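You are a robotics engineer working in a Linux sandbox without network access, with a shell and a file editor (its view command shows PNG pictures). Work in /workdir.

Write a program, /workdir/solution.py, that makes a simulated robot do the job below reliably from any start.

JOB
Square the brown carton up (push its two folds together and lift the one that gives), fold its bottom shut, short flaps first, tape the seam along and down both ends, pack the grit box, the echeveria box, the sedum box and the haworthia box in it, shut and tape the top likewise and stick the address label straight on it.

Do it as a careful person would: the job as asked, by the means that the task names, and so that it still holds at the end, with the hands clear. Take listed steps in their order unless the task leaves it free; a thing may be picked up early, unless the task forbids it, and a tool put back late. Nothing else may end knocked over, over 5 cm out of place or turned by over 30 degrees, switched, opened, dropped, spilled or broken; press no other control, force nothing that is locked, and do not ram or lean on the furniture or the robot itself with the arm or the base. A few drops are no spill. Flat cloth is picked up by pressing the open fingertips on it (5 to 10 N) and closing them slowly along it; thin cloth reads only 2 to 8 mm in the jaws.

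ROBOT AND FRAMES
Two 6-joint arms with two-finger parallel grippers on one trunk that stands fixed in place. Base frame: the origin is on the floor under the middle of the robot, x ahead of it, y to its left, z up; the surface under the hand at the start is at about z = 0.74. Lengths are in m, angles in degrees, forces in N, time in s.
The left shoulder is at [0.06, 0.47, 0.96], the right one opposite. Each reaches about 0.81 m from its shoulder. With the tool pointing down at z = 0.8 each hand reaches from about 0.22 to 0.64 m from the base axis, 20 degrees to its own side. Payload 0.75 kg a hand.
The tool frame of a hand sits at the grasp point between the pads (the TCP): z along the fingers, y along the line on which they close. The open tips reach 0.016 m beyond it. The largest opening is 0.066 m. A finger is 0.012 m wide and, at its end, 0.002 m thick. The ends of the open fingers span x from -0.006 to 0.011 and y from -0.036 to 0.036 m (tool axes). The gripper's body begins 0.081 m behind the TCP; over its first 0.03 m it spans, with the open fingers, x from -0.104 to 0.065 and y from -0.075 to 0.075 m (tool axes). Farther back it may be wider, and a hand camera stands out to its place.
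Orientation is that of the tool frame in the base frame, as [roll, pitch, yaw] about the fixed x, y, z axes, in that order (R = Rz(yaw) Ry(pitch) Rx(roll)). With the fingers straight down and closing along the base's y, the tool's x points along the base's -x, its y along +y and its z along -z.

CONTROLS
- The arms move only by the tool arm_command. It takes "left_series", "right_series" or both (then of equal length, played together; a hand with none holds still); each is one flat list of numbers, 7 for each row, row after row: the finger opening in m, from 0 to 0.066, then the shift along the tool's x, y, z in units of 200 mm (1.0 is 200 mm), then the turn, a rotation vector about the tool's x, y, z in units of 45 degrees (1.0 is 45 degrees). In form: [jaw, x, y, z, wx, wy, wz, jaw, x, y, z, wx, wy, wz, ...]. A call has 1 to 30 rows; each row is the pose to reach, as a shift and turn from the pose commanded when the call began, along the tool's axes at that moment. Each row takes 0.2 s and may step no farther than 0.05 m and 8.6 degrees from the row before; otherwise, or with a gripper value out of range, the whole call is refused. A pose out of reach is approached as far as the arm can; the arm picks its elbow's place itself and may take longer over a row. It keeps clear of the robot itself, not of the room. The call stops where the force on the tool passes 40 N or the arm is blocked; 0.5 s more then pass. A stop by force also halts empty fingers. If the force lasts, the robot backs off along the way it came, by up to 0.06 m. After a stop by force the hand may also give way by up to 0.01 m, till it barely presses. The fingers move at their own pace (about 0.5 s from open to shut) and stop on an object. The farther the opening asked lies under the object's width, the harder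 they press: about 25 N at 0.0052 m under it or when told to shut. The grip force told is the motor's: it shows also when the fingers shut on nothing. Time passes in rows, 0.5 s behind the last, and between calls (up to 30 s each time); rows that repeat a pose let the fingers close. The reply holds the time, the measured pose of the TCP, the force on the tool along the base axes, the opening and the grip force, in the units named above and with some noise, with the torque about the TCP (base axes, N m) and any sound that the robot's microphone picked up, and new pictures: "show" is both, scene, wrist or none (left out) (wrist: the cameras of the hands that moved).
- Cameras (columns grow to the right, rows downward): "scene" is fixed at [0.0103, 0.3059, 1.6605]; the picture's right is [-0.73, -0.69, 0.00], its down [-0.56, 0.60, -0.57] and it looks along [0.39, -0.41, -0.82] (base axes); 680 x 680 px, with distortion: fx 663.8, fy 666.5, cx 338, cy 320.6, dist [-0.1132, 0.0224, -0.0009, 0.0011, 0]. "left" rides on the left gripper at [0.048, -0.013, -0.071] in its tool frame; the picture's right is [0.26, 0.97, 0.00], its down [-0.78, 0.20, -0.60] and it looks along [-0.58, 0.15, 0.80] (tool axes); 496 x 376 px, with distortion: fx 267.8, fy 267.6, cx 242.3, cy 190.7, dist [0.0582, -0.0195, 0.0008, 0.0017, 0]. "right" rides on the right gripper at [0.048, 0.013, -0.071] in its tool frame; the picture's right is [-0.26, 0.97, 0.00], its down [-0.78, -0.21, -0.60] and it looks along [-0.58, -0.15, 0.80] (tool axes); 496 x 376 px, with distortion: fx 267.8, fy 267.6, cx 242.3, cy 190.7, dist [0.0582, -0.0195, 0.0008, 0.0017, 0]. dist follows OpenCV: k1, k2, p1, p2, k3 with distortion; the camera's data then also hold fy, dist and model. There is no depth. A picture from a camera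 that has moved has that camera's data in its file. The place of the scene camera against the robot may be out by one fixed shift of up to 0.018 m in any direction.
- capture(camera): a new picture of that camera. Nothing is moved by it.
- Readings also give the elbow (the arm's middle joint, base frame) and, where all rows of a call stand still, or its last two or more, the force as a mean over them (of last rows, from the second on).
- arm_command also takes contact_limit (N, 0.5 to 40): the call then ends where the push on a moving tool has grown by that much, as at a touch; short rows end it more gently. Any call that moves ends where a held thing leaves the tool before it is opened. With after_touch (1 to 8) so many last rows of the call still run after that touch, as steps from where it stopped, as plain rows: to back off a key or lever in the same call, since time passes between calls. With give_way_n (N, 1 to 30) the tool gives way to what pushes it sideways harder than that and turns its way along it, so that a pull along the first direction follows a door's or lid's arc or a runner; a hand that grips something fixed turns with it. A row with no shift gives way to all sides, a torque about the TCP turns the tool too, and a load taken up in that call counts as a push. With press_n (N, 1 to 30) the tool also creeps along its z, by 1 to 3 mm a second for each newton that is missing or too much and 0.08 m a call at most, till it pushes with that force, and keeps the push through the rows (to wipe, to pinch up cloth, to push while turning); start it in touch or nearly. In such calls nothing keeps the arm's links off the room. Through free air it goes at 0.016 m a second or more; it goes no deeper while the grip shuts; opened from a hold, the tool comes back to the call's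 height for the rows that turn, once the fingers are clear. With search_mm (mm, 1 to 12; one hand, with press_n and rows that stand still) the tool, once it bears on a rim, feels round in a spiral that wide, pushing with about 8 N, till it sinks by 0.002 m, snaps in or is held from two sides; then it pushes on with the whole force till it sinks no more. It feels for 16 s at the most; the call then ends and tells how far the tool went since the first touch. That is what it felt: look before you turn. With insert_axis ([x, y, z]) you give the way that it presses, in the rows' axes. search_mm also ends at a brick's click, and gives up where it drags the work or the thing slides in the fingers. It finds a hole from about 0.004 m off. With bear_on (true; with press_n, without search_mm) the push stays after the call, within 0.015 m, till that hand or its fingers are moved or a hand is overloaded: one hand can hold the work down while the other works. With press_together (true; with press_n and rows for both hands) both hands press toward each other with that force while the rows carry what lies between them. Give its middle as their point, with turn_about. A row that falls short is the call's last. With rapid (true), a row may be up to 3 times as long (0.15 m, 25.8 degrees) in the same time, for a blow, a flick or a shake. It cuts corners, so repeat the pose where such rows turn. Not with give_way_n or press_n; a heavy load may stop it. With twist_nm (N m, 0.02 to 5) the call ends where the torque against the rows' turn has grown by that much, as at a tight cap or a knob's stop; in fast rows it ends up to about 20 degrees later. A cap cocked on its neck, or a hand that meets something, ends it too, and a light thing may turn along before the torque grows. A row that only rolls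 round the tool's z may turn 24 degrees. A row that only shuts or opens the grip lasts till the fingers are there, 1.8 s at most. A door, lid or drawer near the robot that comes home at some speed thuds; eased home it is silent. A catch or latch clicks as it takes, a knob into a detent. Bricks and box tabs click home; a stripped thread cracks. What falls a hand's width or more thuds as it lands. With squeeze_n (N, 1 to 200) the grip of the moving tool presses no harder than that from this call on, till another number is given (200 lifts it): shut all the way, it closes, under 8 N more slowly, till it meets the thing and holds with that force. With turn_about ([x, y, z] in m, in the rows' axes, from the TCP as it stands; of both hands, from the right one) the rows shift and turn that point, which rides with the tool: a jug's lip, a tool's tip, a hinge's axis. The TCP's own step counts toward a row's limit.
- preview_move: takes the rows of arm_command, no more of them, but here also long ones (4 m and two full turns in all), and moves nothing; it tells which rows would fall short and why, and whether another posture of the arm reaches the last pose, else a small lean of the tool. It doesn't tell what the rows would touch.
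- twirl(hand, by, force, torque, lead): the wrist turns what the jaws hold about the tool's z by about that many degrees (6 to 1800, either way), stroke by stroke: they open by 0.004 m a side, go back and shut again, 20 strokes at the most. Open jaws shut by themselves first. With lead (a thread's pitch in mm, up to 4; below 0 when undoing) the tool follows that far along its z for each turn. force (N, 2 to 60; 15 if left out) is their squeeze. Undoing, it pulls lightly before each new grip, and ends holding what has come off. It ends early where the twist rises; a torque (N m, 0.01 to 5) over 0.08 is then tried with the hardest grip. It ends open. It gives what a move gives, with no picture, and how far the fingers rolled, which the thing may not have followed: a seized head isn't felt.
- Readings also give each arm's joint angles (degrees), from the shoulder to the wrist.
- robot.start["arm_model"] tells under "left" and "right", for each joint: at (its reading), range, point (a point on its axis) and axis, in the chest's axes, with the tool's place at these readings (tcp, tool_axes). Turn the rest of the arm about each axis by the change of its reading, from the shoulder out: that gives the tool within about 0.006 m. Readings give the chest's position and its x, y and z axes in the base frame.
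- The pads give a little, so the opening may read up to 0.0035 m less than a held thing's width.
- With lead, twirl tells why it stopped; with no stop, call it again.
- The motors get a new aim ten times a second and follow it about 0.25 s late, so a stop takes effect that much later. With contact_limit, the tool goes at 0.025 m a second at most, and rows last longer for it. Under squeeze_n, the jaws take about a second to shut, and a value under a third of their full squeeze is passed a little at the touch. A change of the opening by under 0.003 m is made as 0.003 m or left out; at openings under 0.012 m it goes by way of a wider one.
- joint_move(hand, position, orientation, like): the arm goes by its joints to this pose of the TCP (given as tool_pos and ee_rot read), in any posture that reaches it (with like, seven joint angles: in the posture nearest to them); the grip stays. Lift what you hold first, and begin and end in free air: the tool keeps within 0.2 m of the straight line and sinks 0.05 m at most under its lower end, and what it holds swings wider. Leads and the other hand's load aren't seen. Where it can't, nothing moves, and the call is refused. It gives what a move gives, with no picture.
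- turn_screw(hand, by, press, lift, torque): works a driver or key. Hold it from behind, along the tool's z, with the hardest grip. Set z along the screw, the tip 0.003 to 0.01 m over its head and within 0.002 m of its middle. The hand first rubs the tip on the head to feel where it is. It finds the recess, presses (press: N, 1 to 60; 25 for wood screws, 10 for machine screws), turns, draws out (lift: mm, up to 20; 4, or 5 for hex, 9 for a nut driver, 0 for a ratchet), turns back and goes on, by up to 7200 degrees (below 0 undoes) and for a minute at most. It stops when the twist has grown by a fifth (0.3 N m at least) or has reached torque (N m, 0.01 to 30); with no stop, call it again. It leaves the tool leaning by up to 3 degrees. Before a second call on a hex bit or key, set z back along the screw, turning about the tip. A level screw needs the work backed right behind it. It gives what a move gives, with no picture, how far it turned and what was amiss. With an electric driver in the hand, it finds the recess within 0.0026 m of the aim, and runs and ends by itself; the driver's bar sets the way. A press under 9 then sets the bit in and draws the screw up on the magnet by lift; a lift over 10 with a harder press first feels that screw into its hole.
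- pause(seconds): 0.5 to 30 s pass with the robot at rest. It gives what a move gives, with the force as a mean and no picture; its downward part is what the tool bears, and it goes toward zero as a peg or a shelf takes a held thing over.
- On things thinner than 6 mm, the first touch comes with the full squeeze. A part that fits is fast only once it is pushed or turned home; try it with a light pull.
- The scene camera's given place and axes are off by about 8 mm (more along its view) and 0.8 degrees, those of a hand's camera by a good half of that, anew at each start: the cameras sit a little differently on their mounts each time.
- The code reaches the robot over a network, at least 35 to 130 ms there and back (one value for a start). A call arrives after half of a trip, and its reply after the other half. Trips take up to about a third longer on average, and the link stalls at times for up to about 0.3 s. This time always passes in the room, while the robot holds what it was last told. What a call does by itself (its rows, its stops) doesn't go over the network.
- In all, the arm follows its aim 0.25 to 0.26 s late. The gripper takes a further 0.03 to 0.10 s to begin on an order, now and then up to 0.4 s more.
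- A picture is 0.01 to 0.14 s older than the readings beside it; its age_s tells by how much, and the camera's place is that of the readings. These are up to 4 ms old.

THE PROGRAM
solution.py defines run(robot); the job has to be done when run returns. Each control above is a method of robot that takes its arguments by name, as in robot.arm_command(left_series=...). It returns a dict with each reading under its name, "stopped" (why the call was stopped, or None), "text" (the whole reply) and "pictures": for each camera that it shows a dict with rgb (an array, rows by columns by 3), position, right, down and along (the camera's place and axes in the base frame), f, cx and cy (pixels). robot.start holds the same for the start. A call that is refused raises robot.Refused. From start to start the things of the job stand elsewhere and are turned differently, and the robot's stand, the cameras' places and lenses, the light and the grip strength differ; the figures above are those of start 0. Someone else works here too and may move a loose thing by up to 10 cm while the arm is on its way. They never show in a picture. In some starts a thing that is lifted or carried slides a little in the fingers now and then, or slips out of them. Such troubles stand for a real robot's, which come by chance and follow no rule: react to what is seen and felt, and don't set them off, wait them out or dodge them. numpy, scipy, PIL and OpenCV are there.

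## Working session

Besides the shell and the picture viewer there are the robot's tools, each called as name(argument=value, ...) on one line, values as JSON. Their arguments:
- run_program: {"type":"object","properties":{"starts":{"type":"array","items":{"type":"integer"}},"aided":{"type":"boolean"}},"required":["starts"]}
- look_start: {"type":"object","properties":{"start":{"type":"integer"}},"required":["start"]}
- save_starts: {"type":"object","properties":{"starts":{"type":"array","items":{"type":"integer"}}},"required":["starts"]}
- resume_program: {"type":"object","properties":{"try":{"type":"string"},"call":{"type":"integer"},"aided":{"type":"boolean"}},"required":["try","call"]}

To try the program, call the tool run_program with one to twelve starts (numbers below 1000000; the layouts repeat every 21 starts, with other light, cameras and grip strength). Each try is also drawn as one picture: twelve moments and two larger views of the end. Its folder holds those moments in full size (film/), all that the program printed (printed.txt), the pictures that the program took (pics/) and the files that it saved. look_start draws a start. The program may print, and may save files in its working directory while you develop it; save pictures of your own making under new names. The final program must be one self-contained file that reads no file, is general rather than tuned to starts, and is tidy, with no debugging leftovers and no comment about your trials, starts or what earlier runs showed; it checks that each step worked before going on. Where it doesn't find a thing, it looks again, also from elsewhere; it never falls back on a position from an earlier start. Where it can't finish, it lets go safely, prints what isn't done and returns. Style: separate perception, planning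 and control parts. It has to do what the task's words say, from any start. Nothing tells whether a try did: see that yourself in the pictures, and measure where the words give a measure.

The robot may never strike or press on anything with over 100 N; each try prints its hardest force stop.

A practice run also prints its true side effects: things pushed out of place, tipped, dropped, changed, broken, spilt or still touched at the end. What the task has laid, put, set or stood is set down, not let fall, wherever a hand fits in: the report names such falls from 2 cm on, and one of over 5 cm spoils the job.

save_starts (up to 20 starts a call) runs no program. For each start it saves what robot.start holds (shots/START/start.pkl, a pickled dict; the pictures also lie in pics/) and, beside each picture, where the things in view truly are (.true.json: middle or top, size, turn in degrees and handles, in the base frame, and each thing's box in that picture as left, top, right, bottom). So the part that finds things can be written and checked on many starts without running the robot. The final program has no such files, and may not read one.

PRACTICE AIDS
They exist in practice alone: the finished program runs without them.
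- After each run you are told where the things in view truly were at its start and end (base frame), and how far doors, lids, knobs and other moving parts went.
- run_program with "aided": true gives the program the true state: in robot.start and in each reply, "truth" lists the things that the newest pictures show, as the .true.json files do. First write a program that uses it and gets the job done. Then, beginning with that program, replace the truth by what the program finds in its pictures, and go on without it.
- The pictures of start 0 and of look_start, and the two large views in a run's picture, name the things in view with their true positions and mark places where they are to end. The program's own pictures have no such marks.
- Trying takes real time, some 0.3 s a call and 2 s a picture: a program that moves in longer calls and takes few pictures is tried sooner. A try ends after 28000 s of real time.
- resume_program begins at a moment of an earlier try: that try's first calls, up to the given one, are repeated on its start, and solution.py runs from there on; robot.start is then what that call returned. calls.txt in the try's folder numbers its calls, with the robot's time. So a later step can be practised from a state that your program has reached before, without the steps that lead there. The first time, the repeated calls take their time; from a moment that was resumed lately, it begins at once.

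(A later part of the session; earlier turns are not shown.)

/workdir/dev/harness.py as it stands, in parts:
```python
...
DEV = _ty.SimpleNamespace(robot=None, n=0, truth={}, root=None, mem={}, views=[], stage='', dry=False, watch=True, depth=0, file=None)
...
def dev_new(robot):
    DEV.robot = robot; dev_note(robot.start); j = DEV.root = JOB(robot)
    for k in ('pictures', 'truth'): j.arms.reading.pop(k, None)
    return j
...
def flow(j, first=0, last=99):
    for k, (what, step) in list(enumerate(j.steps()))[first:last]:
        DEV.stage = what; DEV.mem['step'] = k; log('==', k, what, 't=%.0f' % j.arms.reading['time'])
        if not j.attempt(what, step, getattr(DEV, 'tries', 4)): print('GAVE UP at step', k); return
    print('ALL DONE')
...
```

```bash
cd /workdir && sed -n 330,384p src/5_job.py; cat src/4_control.py
```

```text
    def raise_fold(self, base, start):
        """Begins with the hands at the folds and the carton open to the angle `start`."""
        arms, (bend, off) = self.arms, overbending_ways(base)
        self.scene.carton = Carton("lying", pose_of(base))
        angles = [start] + [angle for angle in (40, 48, 55, 60, 70, 78, 84, 90, 93) if angle > start]
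        arms.move(**lifting_leg(base, arms.goal("left").jaw, angles))
        arms.move(left=leaving_stop(arms.goal("left"), base), speed=0.05)
        self.park("left")
        arms.move(right=bend, speed=0.03)
        arms.pause(12)
        arms.move(right=off, speed=0.04)
        arms.end_trail("right")
        self.see_carton()

    def reopen(self):
        """Raise the fold of a carton that has sagged back."""
        seen = standing_at(self.carton.pose, np.zeros(3))
        seen = replace(seen, centre=seen.at(WIDTH / 2 * sin(self.carton.skew), 0, 0))
        back = np.clip((self.base.centre - seen.centre) @ seen.R[:, 0], 0, 0.12)
        base, start = replace(seen, centre=seen.at(back, 0, 0)), min(84 + self.carton.skew, 75)
        self.clear(squaring_lane(seen))
        legs = catching_legs(seen, base, start)
        whole = legs + [lifting_leg(base, 0.0037, (start, 90)), dict(right=overbending_ways(base)[0])]
        self.begin(**{hand: goals_of(whole, hand) for hand in HANDS})
        self.arms.perform(legs)
        self.raise_fold(base, start)

    def square(self):
        for jaw, force in ((0.0037, 15), (0.003, 20), (0.0045, 20), (0.0037, 22)):
            if self.carton is None:
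                self.open_flat(jaw, force)
        check(self.carton, "the flat carton does not open")
        if self.carton.skew < -7:
            self.reopen()
        check(abs(self.carton.skew) < 10, "the carton is not square")

    def stand(self):
        if self.carton.stance != "lying":
            return
        self.clear(WORK_AREA)
        arms, lying = self.arms, self.carton
        enter, carry, leave = standing_ways(self.rim, WORK_PLACE)
        self.begin(right=enter + carry + leave)
        arms.move(right=enter[1:], speed=0.08)
        check(arms.grip("right", 0.0) > 0.001, "the fingers have missed the carton's wall")
        arms.move(right=carry[:-1], speed=0.08, spin=25)
        arms.move(right=carry[-1], speed=0.03)
        self.scene.carton = Carton("bottom up", pose_of(WORK_PLACE), lying.skew)
        self.let_go("right", *leave, jaw=0.03)
        self.see_carton(lying)
        check(self.carton.stance != "lying", "the carton does not stand")

    def centre_carton(self):
        """Slide the standing carton back to the work place, if it has left that."""
# ----------------------------------------------------------------------------
# Control
# ----------------------------------------------------------------------------

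STIFFNESS = np.radians(vec(80, 215, 215, 55, 105, 26))
FRICTION_LAG = vec(0.2, 0.52, 0.35, 0.12, 0.11, 0.2)
SAG = vec(0, 0.17, 0.13, 0.7, 0.45, 0.9)
ROW_TIME = 0.2


def joint_torques(hand, q, force, point):
    axes, points = joint_axes(hand, q)
    return (axes * np.cross(point - points, force)).sum(1)


def gravity_torques(hand, q):
    _, R, elbow, wrist = forward(hand, q)
    links = ((7.8, 0.3 * SHOULDER[hand] + 0.7 * elbow, 2), (7.2, 0.4 * elbow + 0.6 * wrist, 4),
             (7.8, wrist + R @ vec(-0.012, 0, 0.085), 6))
    return sum(joint_torques(hand, q, -weight * UP, centre) * (np.arange(6) < joints)
               for weight, centre, joints in links)


@dataclass
class Load:
    """What a hand holds, in the tool's axes."""
    weight: float = 0.0
    centre: np.ndarray = field(default_factory=lambda: np.zeros(3))
    point: np.ndarray = field(default_factory=lambda: vec(0, 0, TIP))      # where it pushes
    outline: np.ndarray = field(default_factory=lambda: np.zeros((0, 3)))


@dataclass
class ArmState:
    goal: Goal          # where the tool truly is to be
    q: np.ndarray       # the true joint angles for that
    sent: Goal          # the pose that the robot was last told
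    drift: np.ndarray   # which way each joint last moved, from -1 to 1


class Arms:
    """Moves the arms to true poses, making up for offsets, sag, friction and softness."""

    def __init__(self, robot, calibration):
        self.robot, self.calibration = robot, calibration
        self.reading = dict(robot.start)
        self.load = {hand: Load() for hand in HANDS}
        self.settled = True
        self.heard = ""
        self.trail = []         # the goals that each hand has had since it was last in free air
        self.state = {}
        for hand in HANDS:
            self.state[hand] = ArmState(None, None, self.read_pose(hand, OPEN), np.zeros(6))
            self.rest_here(hand)

    def call(self, name, **arguments):
        reply = getattr(self.robot, name)(**arguments)
        self.reading.update(reply)
        self.heard += reply.get("heard") or ""
        self.settled = name in ("pause", "capture")
        return reply

    def read_joints(self, hand):
        return np.delete(np.array(self.reading[hand + "_joint angles"], float), 2)

    def read_pose(self, hand, jaw=None):
        R = Rotation.from_euler("xyz", self.reading[hand + "_ee_rot"], degrees=True).as_matrix()
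        return Goal(np.array(self.reading[hand + "_tool_pos"], float), R, jaw)

    def joints(self, hand):
        return self.read_joints(hand) + self.calibration.offsets(hand)

    def pose(self, hand):
        """Where the tool truly is."""
        return Goal(*forward(hand, self.joints(hand))[:2], self.state[hand].sent.jaw)

    def goal(self, hand):
        return self.state[hand].goal

    def opening(self, hand):
        return self.reading[hand + "_grip_width"]

    def force(self, hand):
        return np.array(self.reading[hand + "_force"], float)

    def rest_here(self, hand):
        self.state[hand].goal, self.state[hand].q = self.pose(hand), self.joints(hand)

    def view(self, name):
        """A new picture, placed by the calibration and with the arms marked in it."""
        if not self.settled:
            self.pause(0.5)
        picture = self.call("capture", camera=name)["pictures"][name]
        view = View(name, picture, None if name == "scene" else self.read_joints(name))
        self.calibration.place(view)
        hide_robot(view, {h: self.joints(h) for h in HANDS}, {h: self.opening(h) for h in HANDS})
        return view

    def pause(self, seconds):
        self.call("pause", seconds=seconds)

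    def order(self, hand, q, goal, drift):
        """The joint angles to ask for, so that the joints come to q."""
        tcp, R = forward(hand, q)[:2]
        load = self.load[hand]
        torque = (joint_torques(hand, q, goal.push, tcp + R @ load.point)
                  + joint_axes(hand, q)[0] @ goal.twist
                  + joint_torques(hand, q, load.weight * UP, tcp + R @ load.centre))
        return (q - self.calibration.offsets(hand) - SAG * gravity_torques(hand, q)
                + FRICTION_LAG * drift + torque / STIFFNESS)

    def swing(self, hand, q):
        """Go to these joint angles through free air; False if the arm has not come to them."""
        state = self.state[hand]
        drift = np.clip(state.drift + (q - state.q) / FRICTION_LAG, -1, 1)
        goal = Goal(*forward(hand, q)[:2], state.sent.jaw)
        asked = self.order(hand, q, goal, drift)
        p, R = forward(hand, asked)[:2]
        try:
            reply = self.call("joint_move", hand=hand, position=p.tolist(),
                              orientation=Rotation.from_matrix(R).as_euler("xyz", True).tolist(),
                              like=np.insert(asked, 2, 0).tolist())
        except self.robot.Refused:
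            return False
        self.state[hand] = ArmState(goal, q, Goal(p, R, goal.jaw), drift)
        if reply["stopped"]:
            self.halted(hand)
            raise Failure(f"the {hand} arm was stopped on its way")
        if np.abs(self.joints(hand) - q).max() > 8:
            self.rest_here(hand)
            return False
        return True

    def halted(self, hand):
        self.state[hand].sent = self.read_pose(hand, self.state[hand].sent.jaw)
        self.rest_here(hand)

    def spheres(self, hand, q=None):
        return body_spheres(hand, self.state[hand].q if q is None else q, self.opening(hand),
                            self.load[hand].outline)

    def travel(self, hand, q, blocks):
        """Go to these joint angles, round the blocks and the other arm."""
        room = Room(blocks, self.spheres(OTHER[hand]))
        for stride in (0.6, 0.4, 0.25, 0.15):
            start = self.state[hand].q
            legs = find_way(start, q, lambda q: room.gap(*self.spheres(hand, q)))
            if legs is None:
                break
            if all(self.swing(hand, stop) for a, b in zip([start] + legs, legs)
                   for stop in stops_between(a, b, stride)):
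                self.end_trail(hand)
                return
        raise Failure(f"the {hand} arm finds no free way")

    def glide(self, hand, goal, blocks):
        """Go smoothly to a goal, round the blocks and the other arm, with the wrist bent one way."""
        room, start = Room(blocks, self.spheres(OTHER[hand])), self.state[hand].q
        end = inverse(hand, goal.p, goal.R, start[4] < 0)

        def gap(q):
            bend = q[4] * np.sign(start[4])
            return min(room.gap(*self.spheres(hand, q)), bend / 500)

        legs = None if end is None else find_way(start, end, gap, 0.035)
        if legs is None:
            raise Failure(f"the {hand} arm finds no free way")
        self.move(**{hand: joint_way(hand, [start] + legs, goal.jaw)})
        self.end_trail(hand)

    def end_trail(self, hand):
        self.trail = [{h: goal for h, goal in row.items() if h != hand}
                      for row in self.trail if set(row) != {hand}]

    def leave_by(self, hand, shift):
        """Have the hand back out by this shift, and not the way it came."""
        self.end_trail(hand)
        self.trail.append({hand: self.goal(hand).shifted(shift)})

    def retrace(self):
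        """Lead the hands back the way they came, as far as they can follow it.
        A stop leaves their last orders unknown, so there they are given a pose outright."""
        trail = self.trail[::-1]
        for hands, rows in itertools.groupby(trail, key=tuple):
            ways = zip(*(row.values() for row in rows))
            with suppress(Failure):
                self.move(**dict(zip(hands, map(list, ways))), speed=0.1)
        self.trail = []
        for hand in set().union(*trail):
            self.swing(hand, self.state[hand].q)

    def move(self, speed=0.15, spin=35, hold=1, options=None, **ways):
        """Lead the hands through their goals, together."""
        ways = {hand: way if isinstance(way, list) else [way] for hand, way in ways.items()}
        goals = {hand: [self.goal(hand)] for hand in ways}
        for k in range(max(map(len, ways.values()))):
            legs = {hand: (goals[hand][-1], way[min(k, len(way) - 1)])
                    for hand, way in ways.items()}
            count = max(steps_between(a, b, speed * ROW_TIME, spin * ROW_TIME)
                        for a, b in legs.values())
            for hand, (a, b) in legs.items():
                goals[hand] += between(a, b if b.jaw is not None else replace(b, jaw=a.jaw), count)
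        states = {hand: self.states_for(hand, way[1:] + way[-1:] * hold)
                  for hand, way in goals.items()}
        rows = self.rows_for(states)
        size = math.ceil(len(rows) / math.ceil(len(rows) / 30))
        for k in range(0, len(rows), size):
            self.play(rows[k:k + size], options or {})

    def states_for(self, hand, goals):
        states = [self.state[hand]]
        for goal in goals:
            last = states[-1]
            q = inverse_near(hand, goal.p, goal.R, last.q)
            if joint_margin(q) < -4:
                raise Failure(f"the {hand} arm cannot reach {np.round(goal.p, 3)}")
            drift = np.clip(last.drift + (q - last.q) / FRICTION_LAG, -1, 1)
            asked = np.clip(self.order(hand, q, goal, drift), JOINT_LOW + 1, JOINT_HIGH - 1)
            states.append(ArmState(goal, q, Goal(*forward(hand, asked)[:2], goal.jaw), drift))
        return states

    @staticmethod
    def rows_for(states):
        """One state of each moving arm a row; steps that are too long are divided."""
        rows = []
        for k in range(1, len(next(iter(states.values())))):
            count = max(steps_between(s[k - 1].sent, s[k].sent, 0.047, 8.2)
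                        for s in states.values())
            parts = {hand: between(s[k - 1].sent, s[k].sent, count) for hand, s in states.items()}
            rows += [{hand: replace(states[hand][k], sent=parts[hand][i]) for hand in states}
                     for i in range(count)]
        return rows

    def play(self, rows, options):
        arguments = dict(options)
        for hand in rows[0]:
            start = self.state[hand].sent
            arguments[hand + "_series"] = [
                float(value) for sent in (row[hand].sent for row in rows)
                for value in (sent.jaw, *((sent.p - start.p) @ start.R / 0.2),
                              *(turn_of(start.R.T @ sent.R) / 45))]
        try:
            reply = self.call("arm_command", **arguments)
        except self.robot.Refused as refusal:
            raise Failure(f"a move was refused: {refusal}") from refusal
        stop = reply["stopped"] or next((key for key in reply if "out of reach" in key), None)
        goals = [{hand: state.goal for hand, state in row.items()} for row in [self.state] + rows]
        goals[0] = {hand: goals[0][hand] for hand in rows[0]}
        self.state.update(rows[-1])
        if stop:
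            misses = [sum(norm(goal.p - self.pose(hand).p) for hand, goal in row.items()) for row in goals]
            self.trail += goals[:1 + np.argmin(misses)]
            for hand in rows[0]:
                self.halted(hand)
                if "left the tool" in stop and hand + " hand" in stop:
                    self.load[hand] = Load()
                    self.leave_by(hand, 0.03 * UP - 0.04 * self.goal(hand).R[:, 2])
            raise Failure(f"a move was stopped: {stop}")
        self.trail += goals[:-1]

    def perform(self, legs):
        for leg in legs:
            self.move(**leg)

    def give(self, hand, direction):
        """How far the fingertips yield for each newton along a direction."""
        state = self.state[hand]
        levers = joint_torques(hand, state.q, direction, state.goal.tip)
        return math.radians(levers @ (levers / STIFFNESS))

    def lag(self, hand):
        """How far the point that pushes is behind its goal."""
        goal, pose = self.goal(hand), self.pose(hand)
        return goal.p - pose.p + (goal.R - pose.R) @ self.load[hand].point

    def lead(self, most, speed=0.05, **ways):
        """Go from goal to goal, pushing harder or less hard, by up to `most`, as the lag shows."""
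        extra = dict.fromkeys(ways, 0.0)
        for goals in zip(*ways.values()):
            pushing = {hand: unit(goal.push) for hand, goal in zip(ways, goals) if goal.push.any()}
            self.move(speed, hold=0, **{
                hand: replace(goal, push=goal.push + extra[hand] * pushing.get(hand, 0))
                for hand, goal in zip(ways, goals)})
            for hand, along in pushing.items():
                more = 0.7 * (self.lag(hand) @ along) / self.give(hand, along)
                extra[hand] = np.clip(extra[hand] + np.clip(more, -2, 3), -3, most)

    def lower(self, hand, goal):
        """Sink to the goal in short steps, but not on past a touch."""
        for step in between(self.goal(hand), goal, 4):
            if self.force(hand)[2] < 12:
                self.move(**{hand: step}, speed=0.02)

    def grip(self, hand, jaw, squeeze=200, rows=3):
        self.move(**{hand: replace(self.goal(hand), jaw=jaw)}, hold=rows,
                  options={"squeeze_n": squeeze})
        return self.opening(hand)
```

```bash
cd /workdir && cat src/3b_plans.py
```

```text
# ----------------------------------------------------------------------------
# Planning: the hands' ways through each step
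# ----------------------------------------------------------------------------

SURVEY = {
    "left": [(50, 40, 60, -20, 110, 45), (50, 35, 65, -25, 45, 90), (50, 30, 85, -75, 25, 30),
             (70, -5, 115, -55, 65, -45), (75, 25, 95, -70, 90, -115), (35, 25, 65, -15, 95, -95),
             (-15, -20, 150, -110, -70, -155), (50, -15, 140, 0, 20, 90),
             (55, 35, 70, 140, -45, 95)],
    "right": [(65, 35, 55, -10, 90, 0), (60, 45, 55, -60, 85, 30), (35, 45, 65, 70, 60, 50),
              (60, 40, 55, 120, -75, 50), (25, -10, 145, 145, 20, -20), (-20, 15, 95, 75, 75, 0),
              (20, 5, 105, -15, 25, 5), (65, 0, 125, -125, 20, -70), (40, 40, 55, -145, -55, 140)]}
OVERVIEWS = [("right", 0.46, -0.22, 20, 60, 0.38), ("right", 0.5, -0.48, 45, 55, 0.36),
             ("right", 0.46, -0.55, -10, 65, 0.35), ("left", 0.46, -0.1, -45, 50, 0.42),
             ("left", 0.5, 0.14, -25, 65, 0.36), ("left", 0.38, 0.28, -15, 70, 0.36)]
PARKED = {"left": vec(-5, -20, 105, 0, 85, -5), "right": vec(-5, -20, 105, 0, 85, -5)}
WORK_PLACE = Block(vec(0.405, -0.155, TABLE), rz(-48), np.zeros(3))
WORK_AREA = [Block(WORK_PLACE.centre, WORK_PLACE.R, vec(0.25, 0.22, 0.2)),
             Block(vec(0.29, -0.01, TABLE), np.eye(3), vec(0.12, 0.12, 0.2))]
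GUN_CENTRE, GUN_WEIGHT, GUN_GIVE = vec(0.03, 0, 0), 3.8, 6.3
SPREAD_FLAPS = (0, -25, 0, -40)
END = {"left": -1, "right": 1}


def viewpoint(target, azimuth, dip, distance, off=46):
    """A pose that shows the target to the hand's camera, `off` the line of the fingers."""
    R = aim(azimuth, 90 - off - dip)
    return Goal(target - distance * aim(azimuth, 90 - dip)[:, 2] - R @ vec(0.048, 0, -0.071),
                R, OPEN)


def best_viewpoint(hand, target, aside, room):
    """A pose from which the hand sees the target against the table; None if there is none."""
    toward = heading(target - SHOULDER[hand])
    goals = (viewpoint(target, toward + SIDE[hand] * (aside + turn), dip, distance, 24)
             for turn in (0, 20, -25) for dip in (55, 45, 65, 35) for distance in (0.42, 0.35))
    return next((goal for goal in goals if merit(hand, [goal], room) >= 1), None)


def easiest(hand, ways):
    return max(ways, key=lambda way: best_posture(hand, way)[1])


def goals_of(legs, hand):
    """A motion is a list of legs; each holds a speed and the goals of the hands that move."""
    return [goal for leg in legs for goal in leg.get(hand, [])]


def lower_wall(flat):
    """The middle of the long wall that the flat carton lies on."""
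    return Block(flat.at(-WIDTH / 2, 0, -FLAT[2] / 2), flat.R, np.zeros(3))


def squaring_lane(base):
    """The room that the carton and the left hand take up while it is squared."""
    return [Block(base.at(0.04, 0, 0), base.R, vec(0.44, 0.26, 0.2)),
            Block(base.at(-0.215, 0, 0), base.R, vec(0.1, 0.12, 0.2))]


def slide_track(flat, place):
    return [standing_at(pose, FLAT) for pose in np.linspace(pose_of(flat), pose_of(place), 4)[1:]]


def clash(blocks, others, margin):
    return any(block.distance(other.lattice(0.02)).min() < margin
               for block in blocks for other in others)


def squaring_place(flat, fixtures, boxes, effort):
    """The flat carton's best place for squaring: in both hands' reach, clear of the fixtures,
    near to where it lies, and with few boxes to be put aside. None if there is none.
    Any shift at all has to be worth the `effort`, a length."""
    def cost(place):
        x, y, yaw = pose_of(lower_wall(place))
        shift = norm(place.centre - flat.centre) + abs(place.yaw - flat.yaw) / 700
        awkward = max(0, abs(x - 0.425) - 0.02) + max(0, abs(y + 0.15) - 0.04)
        awkward += max(0, abs(yaw + 80) - 12) / 500
        return (shift + effort * (shift > 0) + 5 * awkward
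                + 0.05 * sum(clash(squaring_lane(lower_wall(place)), [box], 0) for box in boxes))

    def is_clear(place):
        base, room = lower_wall(place), Room(fixtures)
        leaning = Carton("lying", pose_of(base) - 0.075 * base.R[:, 0], 45).plates()
        return (not clash(slide_track(flat, place), fixtures, 0.004 * (place is not flat))
                and not clash(leaning + [standing_at(pose_of(base), vec(0.27, FLAT[1], 0.15))],
                              fixtures, 0.004)
                and all(merit(hand, [goal.shifted(0.016 * UP) for goal in way], room, True) > 0.5
                        for hand, way in (("left", [fold_stop(base, angle=angle) for angle in (0, 90)]),
                                          ("right", [fold_pusher(base, 0.278, 0, 0)]))))

    places = [standing_at((*(vec(x, y, 0) + rz(yaw)[:, 0] * WIDTH / 2)[:2], yaw), FLAT)
              for x, y, yaw in grid_points(np.arange(0.405, 0.47, 0.015),
                                           np.arange(-0.2, -0.07, 0.015), range(-98, -59, 6))]
    return next(filter(is_clear, sorted([flat] + places, key=cost)), None)


def sliding_ways(flat, place, room):
    """The open fingertips pressing on the flat carton and drawing it to its place.
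    It takes both hands to turn it; the right one alone does where the left one has no room."""
    def way(along, across, turn, lean):
        def on(block, force, rise=0.0):
            return touch_goal(block.at(along, across, 0.002 + rise), UP, aim(block.yaw + turn, lean),
                              force, OPEN)

        return [on(flat, 0, 0.08), on(flat, 0, 0.015), on(flat, 0), on(flat, 8),
                on(place, 8), on(place, 0), on(place, 0, 0.08)]

    def best(hand, *choices):
        return max(((merit(hand, [goal.shifted(0.01 * UP) for goal in goals], room), goals)
                    for goals in itertools.starmap(way, itertools.product(*choices))),
                   key=lambda rated: rated[0])

    fit, left = best("left", (-0.12, -0.15), (0, -0.07), (20, 0, 45), (40, 25))
    right = best("right", (0.06, 0.03) if fit > 0 else (0.012,), (0, -0.035), (90,), (0, 10, 20))[1]
    return {"left": left, "right": right} if fit > 0 else {"right": right}


def fold_stop(base, force=0.0, jaw=0.0037, angle=0):
    """The left fingers on the table as a stop for the left fold. They stand so far apart
    that the upper one meets the fold between its two layers, where a push opens it best.
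    As the end walls rise to the angle, the hand leans back out of their way."""
    return tip_goal(base.at(-0.114, 0, 0.002), aim(base.yaw, np.interp(angle, (45, 78), (35, 44)), -90),
                    jaw, 0.8 * force * base.R[:, 0] - 8 * UP)


def fold_pusher(base, x, z, force, lean=8, down=0):
    return tip_goal(base.at(x, 0, z), aim(base.yaw + 180, lean, 90), 0.0,
                    -force * base.R[:, 0] - down * UP)


def fold_lifter(base, angle, most=15):
    """The right fingers leading the right fold round its arc. From near square on
    they bear down on it, so that the table's friction can take over from the left stop."""
    force = np.interp(angle, (12, 28, 40, 55), (most, 10, 5, 3))
    down = np.interp(angle, (78, 90, 110, 130), (0, 8, 8, 2))
    lean = np.interp(angle, (78, 90), (8, -24))
    low = np.interp(angle, (6, 60, 78), (0.003, 0.004, 0.022))
    overhang = 21 - lean
    return fold_pusher(base, 0.114 + 0.147 * cos(angle) + low * sin(overhang),
                       0.002 + 0.147 * sin(angle) - low * cos(overhang), force, lean, down)


def pushing_legs(base, jaw):
    """Both hands coming down beside the flat carton and pushing its folds together."""
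    left = replace(base, centre=base.at(-0.007, 0, 0))
    stop, beside = fold_stop(left, 0, jaw), fold_pusher(base, 0.278, 0.001, 0, down=4)
    return [dict(speed=0.08, left=[stop.shifted(rise * UP) for rise in (0.08, 0.012)],
                 right=[beside.shifted(rise * UP) for rise in (0.08, 0.012)]),
            dict(speed=0.02, left=[stop], right=[beside]),
            dict(speed=0.015, left=[fold_stop(left, force, jaw) for force in (0, 6, 11)],
                 right=[fold_pusher(left, 0.266, 0.001, 0, down=2),
                        fold_pusher(left, 0.262, 0.002, 6), fold_pusher(left, 0.261, 0.004, 11)])]


def catching_legs(seen, base, angle):
    """Both hands coming down beside a carton that is open to the angle, and sliding it to its base."""
    stop, beside = fold_stop(seen).shifted(seen.way(-0.015, 0, 0)), fold_lifter(base, angle)
    return [dict(speed=0.08, left=[stop.shifted(rise * UP) for rise in (0.16, 0.012)],
                 right=[beside.shifted(base.way(0.035, 0, rise)) for rise in (0.08, 0)]),
            dict(speed=0.03, left=[stop, fold_stop(base, 3)])]


def lifting_leg(base, jaw, angles, most=15):
    lift = [fold_lifter(base, angle, most) for angle in angles]
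    return dict(speed=0.025, right=lift, left=[fold_stop(base, norm(goal.push[:2]), jaw, angle)
                                               for goal, angle in zip(lift, angles)])


def leaving_stop(stop, base):
    return [stop.shifted(base.way(-back, 0, rise))
            for back, rise in ((0.012, 0.002), (0.02, 0.015), (0.1, 0.12))]


def overbending_ways(base):
    """The right fingers leaning the carton far past square, since its creases spring back,
    and their way off it."""
    bend = [fold_lifter(base, angle) for angle in np.linspace(100, 140, 7)]
    off = fold_lifter(base, 85).shifted(0.01 * UP)
    return bend, [goal.shifted(0) for goal in bend[-2::-1]] + [off, off.shifted(base.way(0.04, 0, 0.05))]


def standing_ways(rim, place):
    """The ways into the lying carton's near mouth, and on to stand it with that mouth up."""
    tube = Block(rim.at(0, 0, -HEIGHT / 2), rim.R, vec(LENGTH + 0.005, WIDTH + 0.006, FLAT[1]))
    turn = wrap(place.yaw - tube.yaw)

    def pinch(tube, roll, jaw, back=0.0, tilt=0):
        return tip_goal(tube.at(0, WIDTH / 2, HEIGHT / 2 - 0.017 + back),
                        tube.R @ rx(-tilt) @ aim(0, 0, roll), jaw)

    def on_the_way(t, lift):
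        moved = Block(tube.centre + (place.centre - tube.centre) * t,
                      rz(turn * t) @ tube.R @ rx(-90 * t), tube.size)
        moved.centre[2] += TABLE + lift - moved.corners()[:, 2].min()
        return moved

    def ways(roll):
        return ([pinch(tube, roll, 0.05, 0.105, 25).shifted(0.08 * UP),
                 pinch(tube, roll, 0.05, 0.105, 25), pinch(tube, roll, 0.05, 0.05, 15),
                 pinch(tube, roll, 0.03, 0.02), pinch(tube, roll, 0.03)],
                [pinch(on_the_way(t, 0.015), roll, 0.0) for t in np.linspace(0, 1, 13)]
                + [pinch(on_the_way(1, 0), roll, 0.0)])

    enter, carry = max(map(ways, (0, 180)), key=lambda w: best_posture("right", w[0] + w[1])[1])
    down = carry[-1]
    leave = [Goal(down.p + UP * rise, turned(place.R[:, 1] * lean) @ down.R, 0.03)
             for rise, lean in ((0.02, 0), (0.105, 15))]
    return enter, carry, leave


def short_flap_way(rim, hand, most):
    """From outside a short flap, with it far into the carton, and back out."""
    end = END[hand]

    def at(angle, roll, away=0.0):
        reach = np.interp(angle, (0, 80), (0.062, 0.04))
        normal = rim.way(end * cos(angle), 0, sin(angle))
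        point = rim.at(end * (0.1065 - reach * sin(angle)), 0, reach * cos(angle))
        return touch_goal(point + normal * (CARD + away), normal,
                          aim(rim.yaw + 90 + 90 * end, np.interp(angle, (45, 110), (35, 18)), roll),
                          0 if away else np.interp(angle, (0, 45), (0, 6)))

    def way(roll):
        return ([at(0, roll, 0.025).shifted(rim.way(0.04 * end, 0, 0.04)), at(0, roll, 0.025)]
                + [at(angle, roll) for angle in np.linspace(0, most, 10)]
                + [at(75, roll, 0.01), at(60, roll, 0.02),
                   at(60, roll, 0.02).shifted(rim.way(0.06 * end, 0, 0.05))])

    return easiest(hand, map(way, (90, -90)))


def wedge_way(rim):
    """The open right fingers going down between the short flaps, to keep both under the rim."""
    def way(twist):
        down = touch_goal(rim.at(0, -0.032, -0.018), UP, aim(rim.yaw - 90 + twist, 0), 0, OPEN)
        return [down.shifted(0.115 * UP), down.shifted(0.04 * UP), down]

    return easiest("right", map(way, (-20, 20)))


def flap_pinch(rim, angle, jaw, back=0.0):
    """The left fingers round the far long flap's end, with that flap at the given angle."""
    R = rim.R @ rx(angle)
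    goal = tip_goal(rim.at(0, WIDTH / 2 - CARD / 2, 0) + R @ vec(-0.088 - back, 0, 0.052),
                    R @ aim(0, 75), jaw)
    return goal if jaw else replace(goal, push=-3 * UP, twist=rim.way(min(angle / 130, 0.3), 0, 0))


def against(pinch, pusher):
    """The pinch, bracing the carton against the other hand's level push."""
    force = -pusher.push * vec(1, 1, 0)
    return replace(pinch, push=pinch.push + force,
                   twist=pinch.twist + np.cross(pusher.tip - pinch.tip, force) * UP)


def near_flap_way(rim, start):
    """From outside the near long flap, with it down flat, and back out."""
    def at(angle, roll, away=0.0):
        reach = np.interp(angle, (-40, 0, 90), (0.055, 0.062, 0.05))
        normal = rim.way(0, -cos(angle), sin(angle))
        point = rim.at(np.interp(angle, (45, 80), (-0.035, 0.035)),
                       reach * sin(angle) - WIDTH / 2 + CARD, reach * cos(angle))
        return touch_goal(point + normal * (CARD + away), normal, aim(rim.yaw + 90, 25, roll),
                          0 if away else np.interp(angle - start, (0, 25), (0, 5)))

    outside = at(start, 90).shifted(rim.way(0, -0.04, 0))
    return ([outside.shifted(0.07 * UP), outside]
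            + [at(angle, 90) for angle in np.linspace(start, 90, 2 + int((90 - start) / 12))]
            + [at(90, 90).shifted(rim.way(0.02, -0.03, 0.06))])


def seam_press_way(rim):
    """The open left fingers laying both long flaps flat, near the left end."""
    down = touch_goal(rim.at(-0.065, 0, CARD), UP, aim(rim.yaw, 45), 12, OPEN)
    return [down.shifted(rim.way(0, 0.02, 0.1)), down.shifted(rim.way(0, 0.02, 0.06)),
            down.shifted(0.01 * UP, push=-4 * UP), down]


def steady_way(rim):
    """The left fingers bearing on the far long flap, clear of the gun's way."""
    down = touch_goal(rim.at(-0.05, 0.052, CARD), UP, aim(rim.yaw - 48, 55), 15)
    return [down.shifted(0.03 * UP), down.shifted(0.01 * UP), down]


def gun_grip(gun):
    return Goal(gun.at(*GUN_GRIP), aim(gun.yaw, 48, 180), 0.045)


def gripped_gun():
    """The gun in the tool's axes, as that grip should leave it."""
    R = aim(0, 53, 180).T
    return Block(-R @ GUN_GRIP, R, GUN)


def gun_lift(grip):
    """The way from a grip on the lying gun up over it.
    The grip is turned a little where the wrist could not take it."""
    def posture(turn, rise=0.0):
        q = inverse("right", grip.p + rise * UP, rz(turn) @ grip.R)
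        if q is None:
            raise Failure("the tape gun is out of reach")
        return q

    turn = max((0, 3, -3, 6, -6), key=lambda turn: min(joint_margin(posture(turn)), 8,
                                                       posture(turn, 0.015)[4]))
    low, raised = posture(turn), posture(turn, 0.015)
    return joint_way("right", [low, raised, raised - 10 * SHOULDER_LIFT], grip.jaw)


def gun_goal(held, rim, x, z, pitch, push=(0, 0)):
    """The goal that puts the held gun's roller at x and z from the rim's middle. A positive
    pitch leans the handle to the left end. The gun rocks in the fingers as on a spring."""
    axes = rim.R @ ry(-pitch) @ frame(vec(0, -1, 0), vec(1, 0, 0))
    push = rim.way(push[0], 0, push[1])
    torque = -(np.cross(GUN_CENTRE - GUN_GRIP, GUN_WEIGHT * axes[2])
               + np.cross(ROLLER - GUN_GRIP, push @ axes))
    rocked = held.R @ rz(GUN_GIVE * torque[2])
    R = axes @ rocked.T
    return Goal(rim.at(x, 0, z) - R @ (held.at(*GUN_GRIP) + rocked @ (ROLLER - GUN_GRIP)), R, 0.0, push)


def gun_way(held, rim, *stations):
    """Goals through stations of (x, z, pitch, push along x, push along z)."""
    stations = np.array([station + (0,) * (5 - len(station)) for station in stations], float)
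    rows = [stations[0]]
    for a, b in zip(stations, stations[1:]):
        rows += list(np.linspace(a, b, 2 + int(abs(b[2] - a[2]) / 7))[1:])
    return [gun_goal(held, rim, *row[:3], row[3:]) for row in rows]


WALL, TOP = 0.1255, 0.0155
TAPING = {
    "bring": [(0.16, 0.05, 0), (0.19, 0.02, -8), (0.16, -0.05, -45)],
    "start": [(WALL, -0.05, -45), (WALL, -0.047, -45, -6)],
    "climb": [(WALL, -0.04, -45, -6, 1), (WALL, 0, -40, -6, 1), (WALL, 0.024, -24, -4, 1),
              (0.102, 0.028, -10), (0.1, 0.028, 10), (0.1, TOP, 15), (0.098, TOP, 15, 0, -6)],
    "first half": [(0.098, TOP, 15, 0, -6), (0.09, TOP, 15, -1.5, -6), (0.02, TOP, 5, -1.5, -6)],
    "second half": [(0.02, TOP, 5, -1.5, -6), (-0.095, TOP, 45, -1.5, -6), (-0.14, TOP, 55, -1.5, -4),
                    (-0.141, -0.01, 58), (-WALL, -0.017, 58), (-WALL, -0.021, 58, 6)],
    "descend": [(-WALL, -0.017, 58, 7), (-WALL, -0.052, 58, 8, -1), (-WALL, -0.052, 58, 8)],
    "cut": [(-WALL, -0.052, 58, 6), (-WALL, -0.052, 40, 4), (-WALL - 0.003, -0.05, 30, 4)],
    "cut deeper": [(-WALL - 0.003, -0.05, 30, 4), (-WALL - 0.008, -0.052, 18, 5)],
    "leave": [(-0.16, -0.04, 30), (-0.165, 0.05, 30), (-0.15, 0.11, 30), (-0.05, 0.09, 10)]}


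def shifting_way(hand, pose, place, room):
    """The shut fingers on an end wall, sliding the carton to its place against the other hand."""
    def way(twist, lean, roll):
        def at(pose, away=0.0):
            carton = standing_at(pose, vec(LENGTH, WIDTH, HEIGHT))
            return touch_goal(carton.at(END[hand] * (LENGTH / 2 + CARD + away), 0, 0.005),
                              carton.way(END[hand], 0, 0),
                              aim(carton.yaw + 90 + 90 * END[hand] + twist, lean, roll), 0 if away else 6)

        return [at(pose, 0.03).shifted(0.05 * UP), at(pose, 0.012), at(pose), at(place),
                at(place, 0.012), at(place, 0.03).shifted(0.05 * UP)]

    return max((way(*how) for how in itertools.product((0, -30, 30), (55, 45), (0, 180))),
               key=lambda way: merit(hand, way, room))


def end_viewpoint(rim, room):
    """A pose from which the right hand sees the right end wall; None if there is none."""
    goals = (viewpoint(rim.at(LENGTH / 2, 0, -0.03), rim.yaw + turn, dip, distance, 24)
             for dip in (40, 52) for turn in (145, 130) for distance in (0.3, 0.24))
    return next((goal for goal in goals if merit("right", [goal], room) >= 1), None)


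def turning_ways(rim, place):
    """The ways of both hands to clamp the carton's end walls, turn it over and set it down.
    The open left fingers roll it and the shut right ones are its pivot. The left ones hold
    only while they are nearly square to the wall, so it is first slid to where the wrist has room."""
    start, home = rim.at(0, 0, -0.06), place.at(0, 0, 0.063)
    aside, high, low = (place.at(0.065, 0, z) for z in (start[2] - TABLE, 0.18, 0.063))

    def clamp(centre, yaw, roll, lean, away=0.0):
        along = rz(yaw)[:, 0]
        reach, force = LENGTH / 2 + CARD + away, 0 if away else 9
        return (touch_goal(centre - reach * along, -along,
                           rz(yaw) @ ry(lean) @ rx(roll) @ aim(0, 90), force, OPEN),
                touch_goal(centre + reach * along, along, aim(yaw + 150, 55), force))

    steps = {"near": [clamp(start + 0.04 * UP, rim.yaw, -180, 45, 0.025),
                      clamp(start, rim.yaw, -180, 40, 0.008)],
             "clamp": [clamp(start, rim.yaw, -180, 40)],
             "lift": [clamp(aside, place.yaw, -180, 30), clamp(aside, place.yaw, -180, 11),
                      clamp(high, place.yaw, -180, 0)],
             "roll": [clamp(high, place.yaw, roll, 0) for roll in range(-165, 1, 15)],
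             "lower": [clamp(low + rise * UP, place.yaw, 0, lean)
                       for rise, lean in ((0.06, 6), (0.012, 11))],
             "down": [clamp(low - 0.002 * UP, place.yaw, 0, 11)],
             "slide": [clamp(centre - 0.002 * UP, place.yaw, 0, 35) for centre in (low, home)],
             "leave": [clamp(home, place.yaw, 0, 35, 0.008),
                       clamp(home + 0.06 * UP, place.yaw, 0, 40, 0.025)]}
    return {name: dict(zip(HANDS, map(list, zip(*pairs)))) for name, pairs in steps.items()}


def spreading_way(rim, hand):
    """From inside a long flap, with it outward and down, and back up."""
    side, most = -END[hand], 45 if hand == "left" else 72
    R = aim(rim.yaw + 5, 45, 30) if hand == "left" else aim(rim.yaw + 180, 20, -90)

    def at(angle, away=0.0):
        normal = rim.way(0, -side * cos(angle), sin(angle))
        reach = np.interp(angle, (0, 60), (0.062, 0.052))
        point = rim.at(0.015, side * (WIDTH / 2 + reach * sin(angle)), reach * cos(angle))
        return touch_goal(point + normal * (CARD / 2 + away), normal, R,
                          0 if away else np.interp(angle, (0, 24), (0, 6)))

    return ([at(0, 0.016).shifted(0.05 * UP), at(0, 0.016)]
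            + [at(angle) for angle in np.linspace(0, most, 7)]
            + [at(0.4 * most, 0.01), at(0.4 * most, 0.01).shifted(0.06 * UP)])


LABEL_SIDE, LABEL_BITE = 0.035, 0.013


def label_ways(label, rim, roll):
    """The left hand's ways to pinch the label's free end, peel it off, and lay it on a flap."""
    R = aim(label.yaw + 90, 76, roll)

    def at_feeder(back, rise, jaw):
        return tip_goal(label.at(0, LABEL_BITE - 0.05 - back, rise), R, jaw)

    def at_carton(back, rise, dip, jaw=0.0):
        return tip_goal(rim.at(LABEL_BITE - 0.05 - back, LABEL_SIDE, CARD + rise),
                        aim(rim.yaw, 90 - dip, roll), jaw)

    return {"enter": [at_feeder(0.05, 0.03, 0.035), at_feeder(0.03, 0.002, 0.035),
                      at_feeder(0, 0.001, 0.035)],
            "peel": [at_feeder(0.004, 0.015, 0.0), at_feeder(0.025, 0.045, 0.0),
                     at_feeder(0.07, 0.11, 0.0)],
            "bring": [at_carton(0, 0.085, 8)],
            "lay": [at_carton(-0.002, 0.035, 8), at_carton(0, 0.007, 22)],
            "leave": [at_carton(0, 0.008, 24, 0.008), at_carton(0.03, 0.012, 24, 0.008),
                      at_carton(0.07, 0.06, 24, 0.008)]}


def label_press(rim, x, jaw, force=5.0, rise=0.0):
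    """The right fingertips on the label."""
    return touch_goal(rim.at(x, LABEL_SIDE, CARD + rise), UP, aim(rim.yaw + 180, 25),
                      0 if rise else force, jaw)
```

```bash
cd /workdir && cat dev/harness.py dev/build.py; cat lg
```

```text
import pickle as _pk, types as _ty, time as _time, sys as _sys, traceback as _tb
np.set_printoptions(precision=4, suppress=True, linewidth=170)
_G = globals()
class _P(_pk.Pickler):
    def persistent_id(s, o):
        if o is DEV.robot: return 'robot'
        if isinstance(o, type) and _G.get(o.__name__) is o and o.__module__ == Goal.__module__: return 'cls:' + o.__name__
class _U(_pk.Unpickler):
    def persistent_load(s, k): return DEV.robot if k == 'robot' else _G[k[4:]]
DEV = _ty.SimpleNamespace(robot=None, n=0, truth={}, root=None, mem={}, views=[], stage='', dry=False, watch=True, depth=0, file=None)
def log(*a):
    if DEV.dry: return
    if DEV.file is None: DEV.file = open('log.txt', 'w', buffering=1)
    DEV.file.write(' '.join(map(str, (DEV.n,) + a)) + '\n')
def dev_save():
    if DEV.dry: return
    with open('st.pkl', 'ab') as f:
        import io; b = io.BytesIO(); _P(b).dump((DEV.root, DEV.truth, DEV.mem)); _pk.dump((DEV.n, b.getvalue()), f)
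def dev_load(robot, run, n):
    import glob, io
    DEV.robot = robot; DEV.n = n
    with open('/workdir/runs/%sst.pkl' % run if run.endswith('/') else glob.glob('/workdir/runs/%s*/st.pkl' % run)[0], 'rb') as f:
        while True:
            k, b = _pk.load(f)
            if k == n: break
    DEV.root, DEV.truth, DEV.mem = _U(io.BytesIO(b)).load()
    c = DEV.root.arms.calibration
    if not hasattr(c, 'casts'): c.casts = dict(left=vec(-0.1, 0.12), right=vec(0, 0.05), scene=vec(-0.02, 0.08))
    a = DEV.root.arms
    if not hasattr(a, 'trail'): a.trail, a.heard = [], ''; DEV.root.__class__ = Job
    return DEV.root
def dev_new(robot):
    DEV.robot = robot; dev_note(robot.start); j = DEV.root = JOB(robot)
    for k in ('pictures', 'truth'): j.arms.reading.pop(k, None)
    return j
def dev_note(r):
    for t in r.get('truth') or []:
        k = t['name'].replace('brown carton ', ''); old = DEV.truth.get(k)
        if old and 'centre' in t and 'now' not in t and 'centre' in old and norm(vec(*t['centre']) - old['centre']) > 0.012 and DEV.root is not None:
            d = min(norm(DEV.root.arms.pose(h).p - old['centre']) for h in HANDS)
            if k != 'red tape gun' or 'gun' in DEV.root.things: log('   MOVED', k, old['centre'], old.get('yaw'), '->', t['centre'], t.get('yaw'), 'tilt', t.get('tilt'), 'since', old['n'], 'hand %.2f' % d)
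        DEV.truth[k] = dict(t, n=DEV.n)
_call, _view, _move, _lead = Arms.call, Arms.view, Arms.move, Arms.lead
def _dev_call(self, name, **kw):
    if DEV.root is not None: dev_save()
    try: r = _call(self, name, **kw)
    except Exception as e: log('   REFUSED', name, str(e)[:200]); raise
    DEV.n += 1; dev_note(r); self.reading.pop('pictures', None); self.reading.pop('truth', None); DEV.last = r
    odd = {k: x for k, x in r.items() if k not in ('text', 'truth', 'pictures', 'time', 'taken') and x is not None and not k.startswith(('left_', 'right_', 'chest', 'left joints', 'right joints', 'stops so', 'stopped in'))}
    if odd: log('   ODD', name, str(odd)[:200])
    return r
def _dev_view(self, name, tag='', quick=False):
    settled = self.settled
    if quick: self.settled = True
    v = _view(self, name); picture = DEV.last['pictures'][name]
    if quick: self.settled = settled
    DEV.views.append(dict(n=DEV.n, stage=DEV.stage, tag=tag or _sys._getframe(1).f_code.co_name.replace('view_from', _sys._getframe(2).f_code.co_name), quick=quick, name=name, told=v.told, K=v.K, dist=picture['dist'], read={h: self.read_joints(h) for h in HANDS}, jaw={h: self.opening(h) for h in HANDS}, truth=dict(DEV.truth), sum=int(np.asarray(picture['rgb']).astype(np.int64).sum())))
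    return v
def tube():
    t = DEV.truth; L, R_ = vec(*t['left wall']['centre']), vec(*t['right wall']['centre'])
    X = unit(R_ - L); Z = -vec(*t['left wall']['axis']); Z = unit(Z - X * (Z @ X))
    return (L + R_) / 2, np.column_stack([X, np.cross(Z, X), Z])
def flaps(which=''):
    return ' '.join('%s=%d%s' % (''.join(w[0] for w in k.split()), round(t['now']), '' if DEV.n - t.get('n', 0) < 4 else '?') for k, t in sorted(DEV.truth.items()) if 'now' in t and (which in k or k == 'left wall'))
def mm(v): return '[%s]' % ' '.join('%d' % round(1000 * x) for x in v)
def true_text():
    try: c, K = tube()
    except KeyError: return ''
    j = DEV.root; top = j.carton is not None and j.carton.stance == 'upright'
    return '| %s %.0f Z%s %s' % (mm(c), heading(K[:, 0]), '[%.1f %.1f %.1f]' % tuple(K[:, 2]), flaps('top' if top else 'bottom'))
def true_gun(a):
    g = DEV.truth['red tape gun']; P = a.pose('right'); c, h = ((vec(*x) - P.p) @ P.R for x in (g['centre'], g['handles'][0]))
    u = unit(c - h); z = unit(np.cross(u, vec(0, -1, 0))); T = np.column_stack([u, np.cross(z, u), z]) @ rz(-10.3)
    return Block(c, T, GUN), DEV.n - g['n'] < 2
def tell(a, tag, hands):
    if DEV.dry: return
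    if DEV.watch: a.view('scene', tag, True)
    log(tag, *['%s e%s F%s w%.0f' % (h[0].upper(), mm(a.pose(h).p - a.goal(h).p), mm(a.force(h) / 1000), 1000 * a.opening(h)) for h in hands], true_roller(a) if tag.startswith('roll') else true_text())
def _wrap(f):
    def g(self, *a, **k):
        fr = _sys._getframe(1); small = fr.f_code.co_name == 'grip' and fr.f_back.f_code.co_name == 'reach'
        while fr.f_code.co_name in ('grip', 'shift', 'perform'): fr = fr.f_back
        DEV.depth += 1
        try: return f(self, *a, **k)
        finally:
            DEV.depth -= 1
            if not DEV.depth and not small: tell(self, fr.f_code.co_name, [h for h in HANDS if h in k])
    return g
Arms.call, Arms.view, Arms.move, Arms.lead = _dev_call, _dev_view, _wrap(_move), _wrap(_lead)
def _spy(name, text):
    f = _G[name]
    def g(*a, **k):
        t = _time.time(); r = f(*a, **k)
        if not DEV.dry: log('  ', name, text(r, *a), '%.1fs' % (_time.time() - t))
        return r
    _G[name] = g
def _pose(p): return '%s %.1f' % (mm(p[:2]), p[2])
_spy('find_carton', lambda r, *a: '%s skew %.0f flaps %s sure %.2f %s' % (_pose(r[0].pose), r[0].skew, np.round(r[0].flaps), r[1], true_text()))
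def _gun_text(r, *a):
    s = 'roller %s was %s sure %.2f' % (mm(r[0].at(*ROLLER)), mm(a[2].at(*ROLLER)), r[1])
    if 'red tape gun' in DEV.truth: b, fresh = true_gun(DEV.root.arms); s += ' true %s %s' % (mm(b.at(*ROLLER)), fresh)
    return s
_spy('find_held_gun', _gun_text)
_spy('best_transfer', lambda r, *a: r and '%s %s to %s' % (r[0], r[1], _pose(pose_of(r[2]))))
_spy('squaring_place', lambda r, *a: r and '%s -> %s' % (_pose(pose_of(lower_wall(a[0]))), _pose(pose_of(lower_wall(r)))))
TRUE = dict({k: k + ' box' for k in BOX_SIZES}, gun='red tape gun', label='address label')
_search = Scene.search
def _dev_search(self, name, views, poses):
    b, s = _search(self, name, views, poses); t = DEV.truth.get(TRUE.get(name))
    e = 'err %s %.0f' % (mm(b.centre[:2] - t['centre'][:2]), wrap(b.yaw - t['yaw'], 180)) if t else ''
    log('   see', name, _sys._getframe(1).f_code.co_name, _sys._getframe(2).f_code.co_name, len(views), _pose(pose_of(b)), 'sure %.2f' % s, e)
    return b, s
Scene.search = _dev_search
def stage(j, name, *args):
    DEV.stage = name; log('==', name, 't=%.0f' % j.arms.reading['time']); return getattr(j, name)(*args)
def run(robot):
    t = _time.time()
    try: trial(robot)
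    except Exception as e:
        if DEV.dry: raise
        log(_tb.format_exc()); print('FAILED in', DEV.stage, repr(e)[:150])
    finally:
        if DEV.root is not None:
            dev_save(); print('end at call', DEV.n, 'real %.0f s' % (_time.time() - t))
            if not DEV.dry: _pk.dump((DEV.root.arms.calibration.x, DEV.views), open('views.pkl', 'wb'))
JOB = Job
_spy('tape_share', lambda r, *a: '%s end %s views %d' % (r, a[2:3], len(a[0])))
_spy('box_share', lambda r, *a: '%s %.2f' % (a[1], r))
_spy('find_label', lambda r, *a: '%s sure %.2f true %s' % (_pose(pose_of(r[0])), r[1], [DEV.truth.get('address label', {}).get(k) for k in ('centre', 'yaw')]))
def print(*a):
    import builtins
    if _sys.exc_info()[0] not in (None, Failure):
        if DEV.dry: raise
        log(_tb.format_exc())
    log('!!', *a); builtins.print(DEV.n, *a)
def flow(j, first=0, last=99):
    for k, (what, step) in list(enumerate(j.steps()))[first:last]:
        DEV.stage = what; DEV.mem['step'] = k; log('==', k, what, 't=%.0f' % j.arms.reading['time'])
        if not j.attempt(what, step, getattr(DEV, 'tries', 4)): print('GAVE UP at step', k); return
    print('ALL DONE')
def dev_resume(robot, *runs):
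    """find the saved state that matches robot.start among these runs (prefixes)"""
    import glob, io
    DEV.robot = robot
    if DEV.dry: return dev_load(robot, *DRY)
    best = None
    for f in [f for r in runs for f in glob.glob('/workdir/runs/%s*/calls.txt' % r)]:
        for line in open(f):
            w = line.split()
            if len(w) > 2 and w[0].isdigit() and abs(float(w[1]) - robot.start['time']) < 2.5:
                try: j = dev_load(robot, f.split('/')[-2] + '/', int(w[0]))
                except (EOFError, IndexError): continue
                d = sum(np.abs(np.array(j.arms.reading[h + '_joint angles']) - robot.start[h + '_joint angles']).max() for h in HANDS) + abs(j.arms.reading['time'] - robot.start['time'])
                if best is None or d <= best[0]: best = d, f.split('/')[-2] + '/', int(w[0])
    j = dev_load(robot, *best[1:]); log('resumed', best); return j
def true_roller(a):
    b, fresh = true_gun(a); P = a.pose('right'); c, K = tube(); rim = DEV.root.rim
    X = K[:, 0] * np.sign(K[:, 0] @ rim.R[:, 0]); R = rz(heading(X)); top = vec(c[0], c[1], rim.centre[2])
    return 'roller true %s%s est %s tool %s' % (mm((P.p + P.R @ b.at(*ROLLER) - top) @ R), '' if fresh else '?', mm((P.p + P.R @ DEV.root.held_gun.at(*ROLLER) - rim.centre) @ rim.R), mm(b.at(*ROLLER)))
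import glob, sys
def source(): return '\n\n'.join(open(f).read().rstrip('\n') + '\n' for f in sorted(glob.glob('/workdir/src/*.py')))
if __name__ == '__main__':
    text = source()
    for extra in sys.argv[1:]: text += '\n\n' + open(extra).read()
    open('/workdir/solution.py', 'w').write(text); compile(text, 'solution.py', 'exec')
#!/bin/sh
# lg RUN [from] [to] : compact log
awk -v a=${2:-0} -v b=${3:-99999} '($1+0>=a && $1+0<=b) || !/^[0-9]/' /workdir/runs/$1/log.txt | grep -v "^  \|^Trace\|MOVED brown\| take_box \| put_box \| let_go " | sed -E 's/ Z\[[^]]*\]//; s/ [0-9.]+s$//; s/(b|f|l|r)(b|t)f=/\1/g; s/ +/ /g; s/fold_//; s/_flaps//; s/roller //; s/find_//; s/\. / /g; s/\[ /[/' | cut -c1-150
```

```bash
cd /workdir && cp tmp/e.py tmp/e_old073.py && cat > tmp/e.py <<'E'
def trial(robot):
    DEV.tries = 4
    flow(dev_new(robot))
E
time ./go 19 12
```

```text
   MOCK: arms 24 mm apart after call 424
774 ALL DONE
774 end at call 774 real 19 s
dry run ok, calls up to 774
real	0m19.252s
user	0m18.767s
sys	0m0.310s
```

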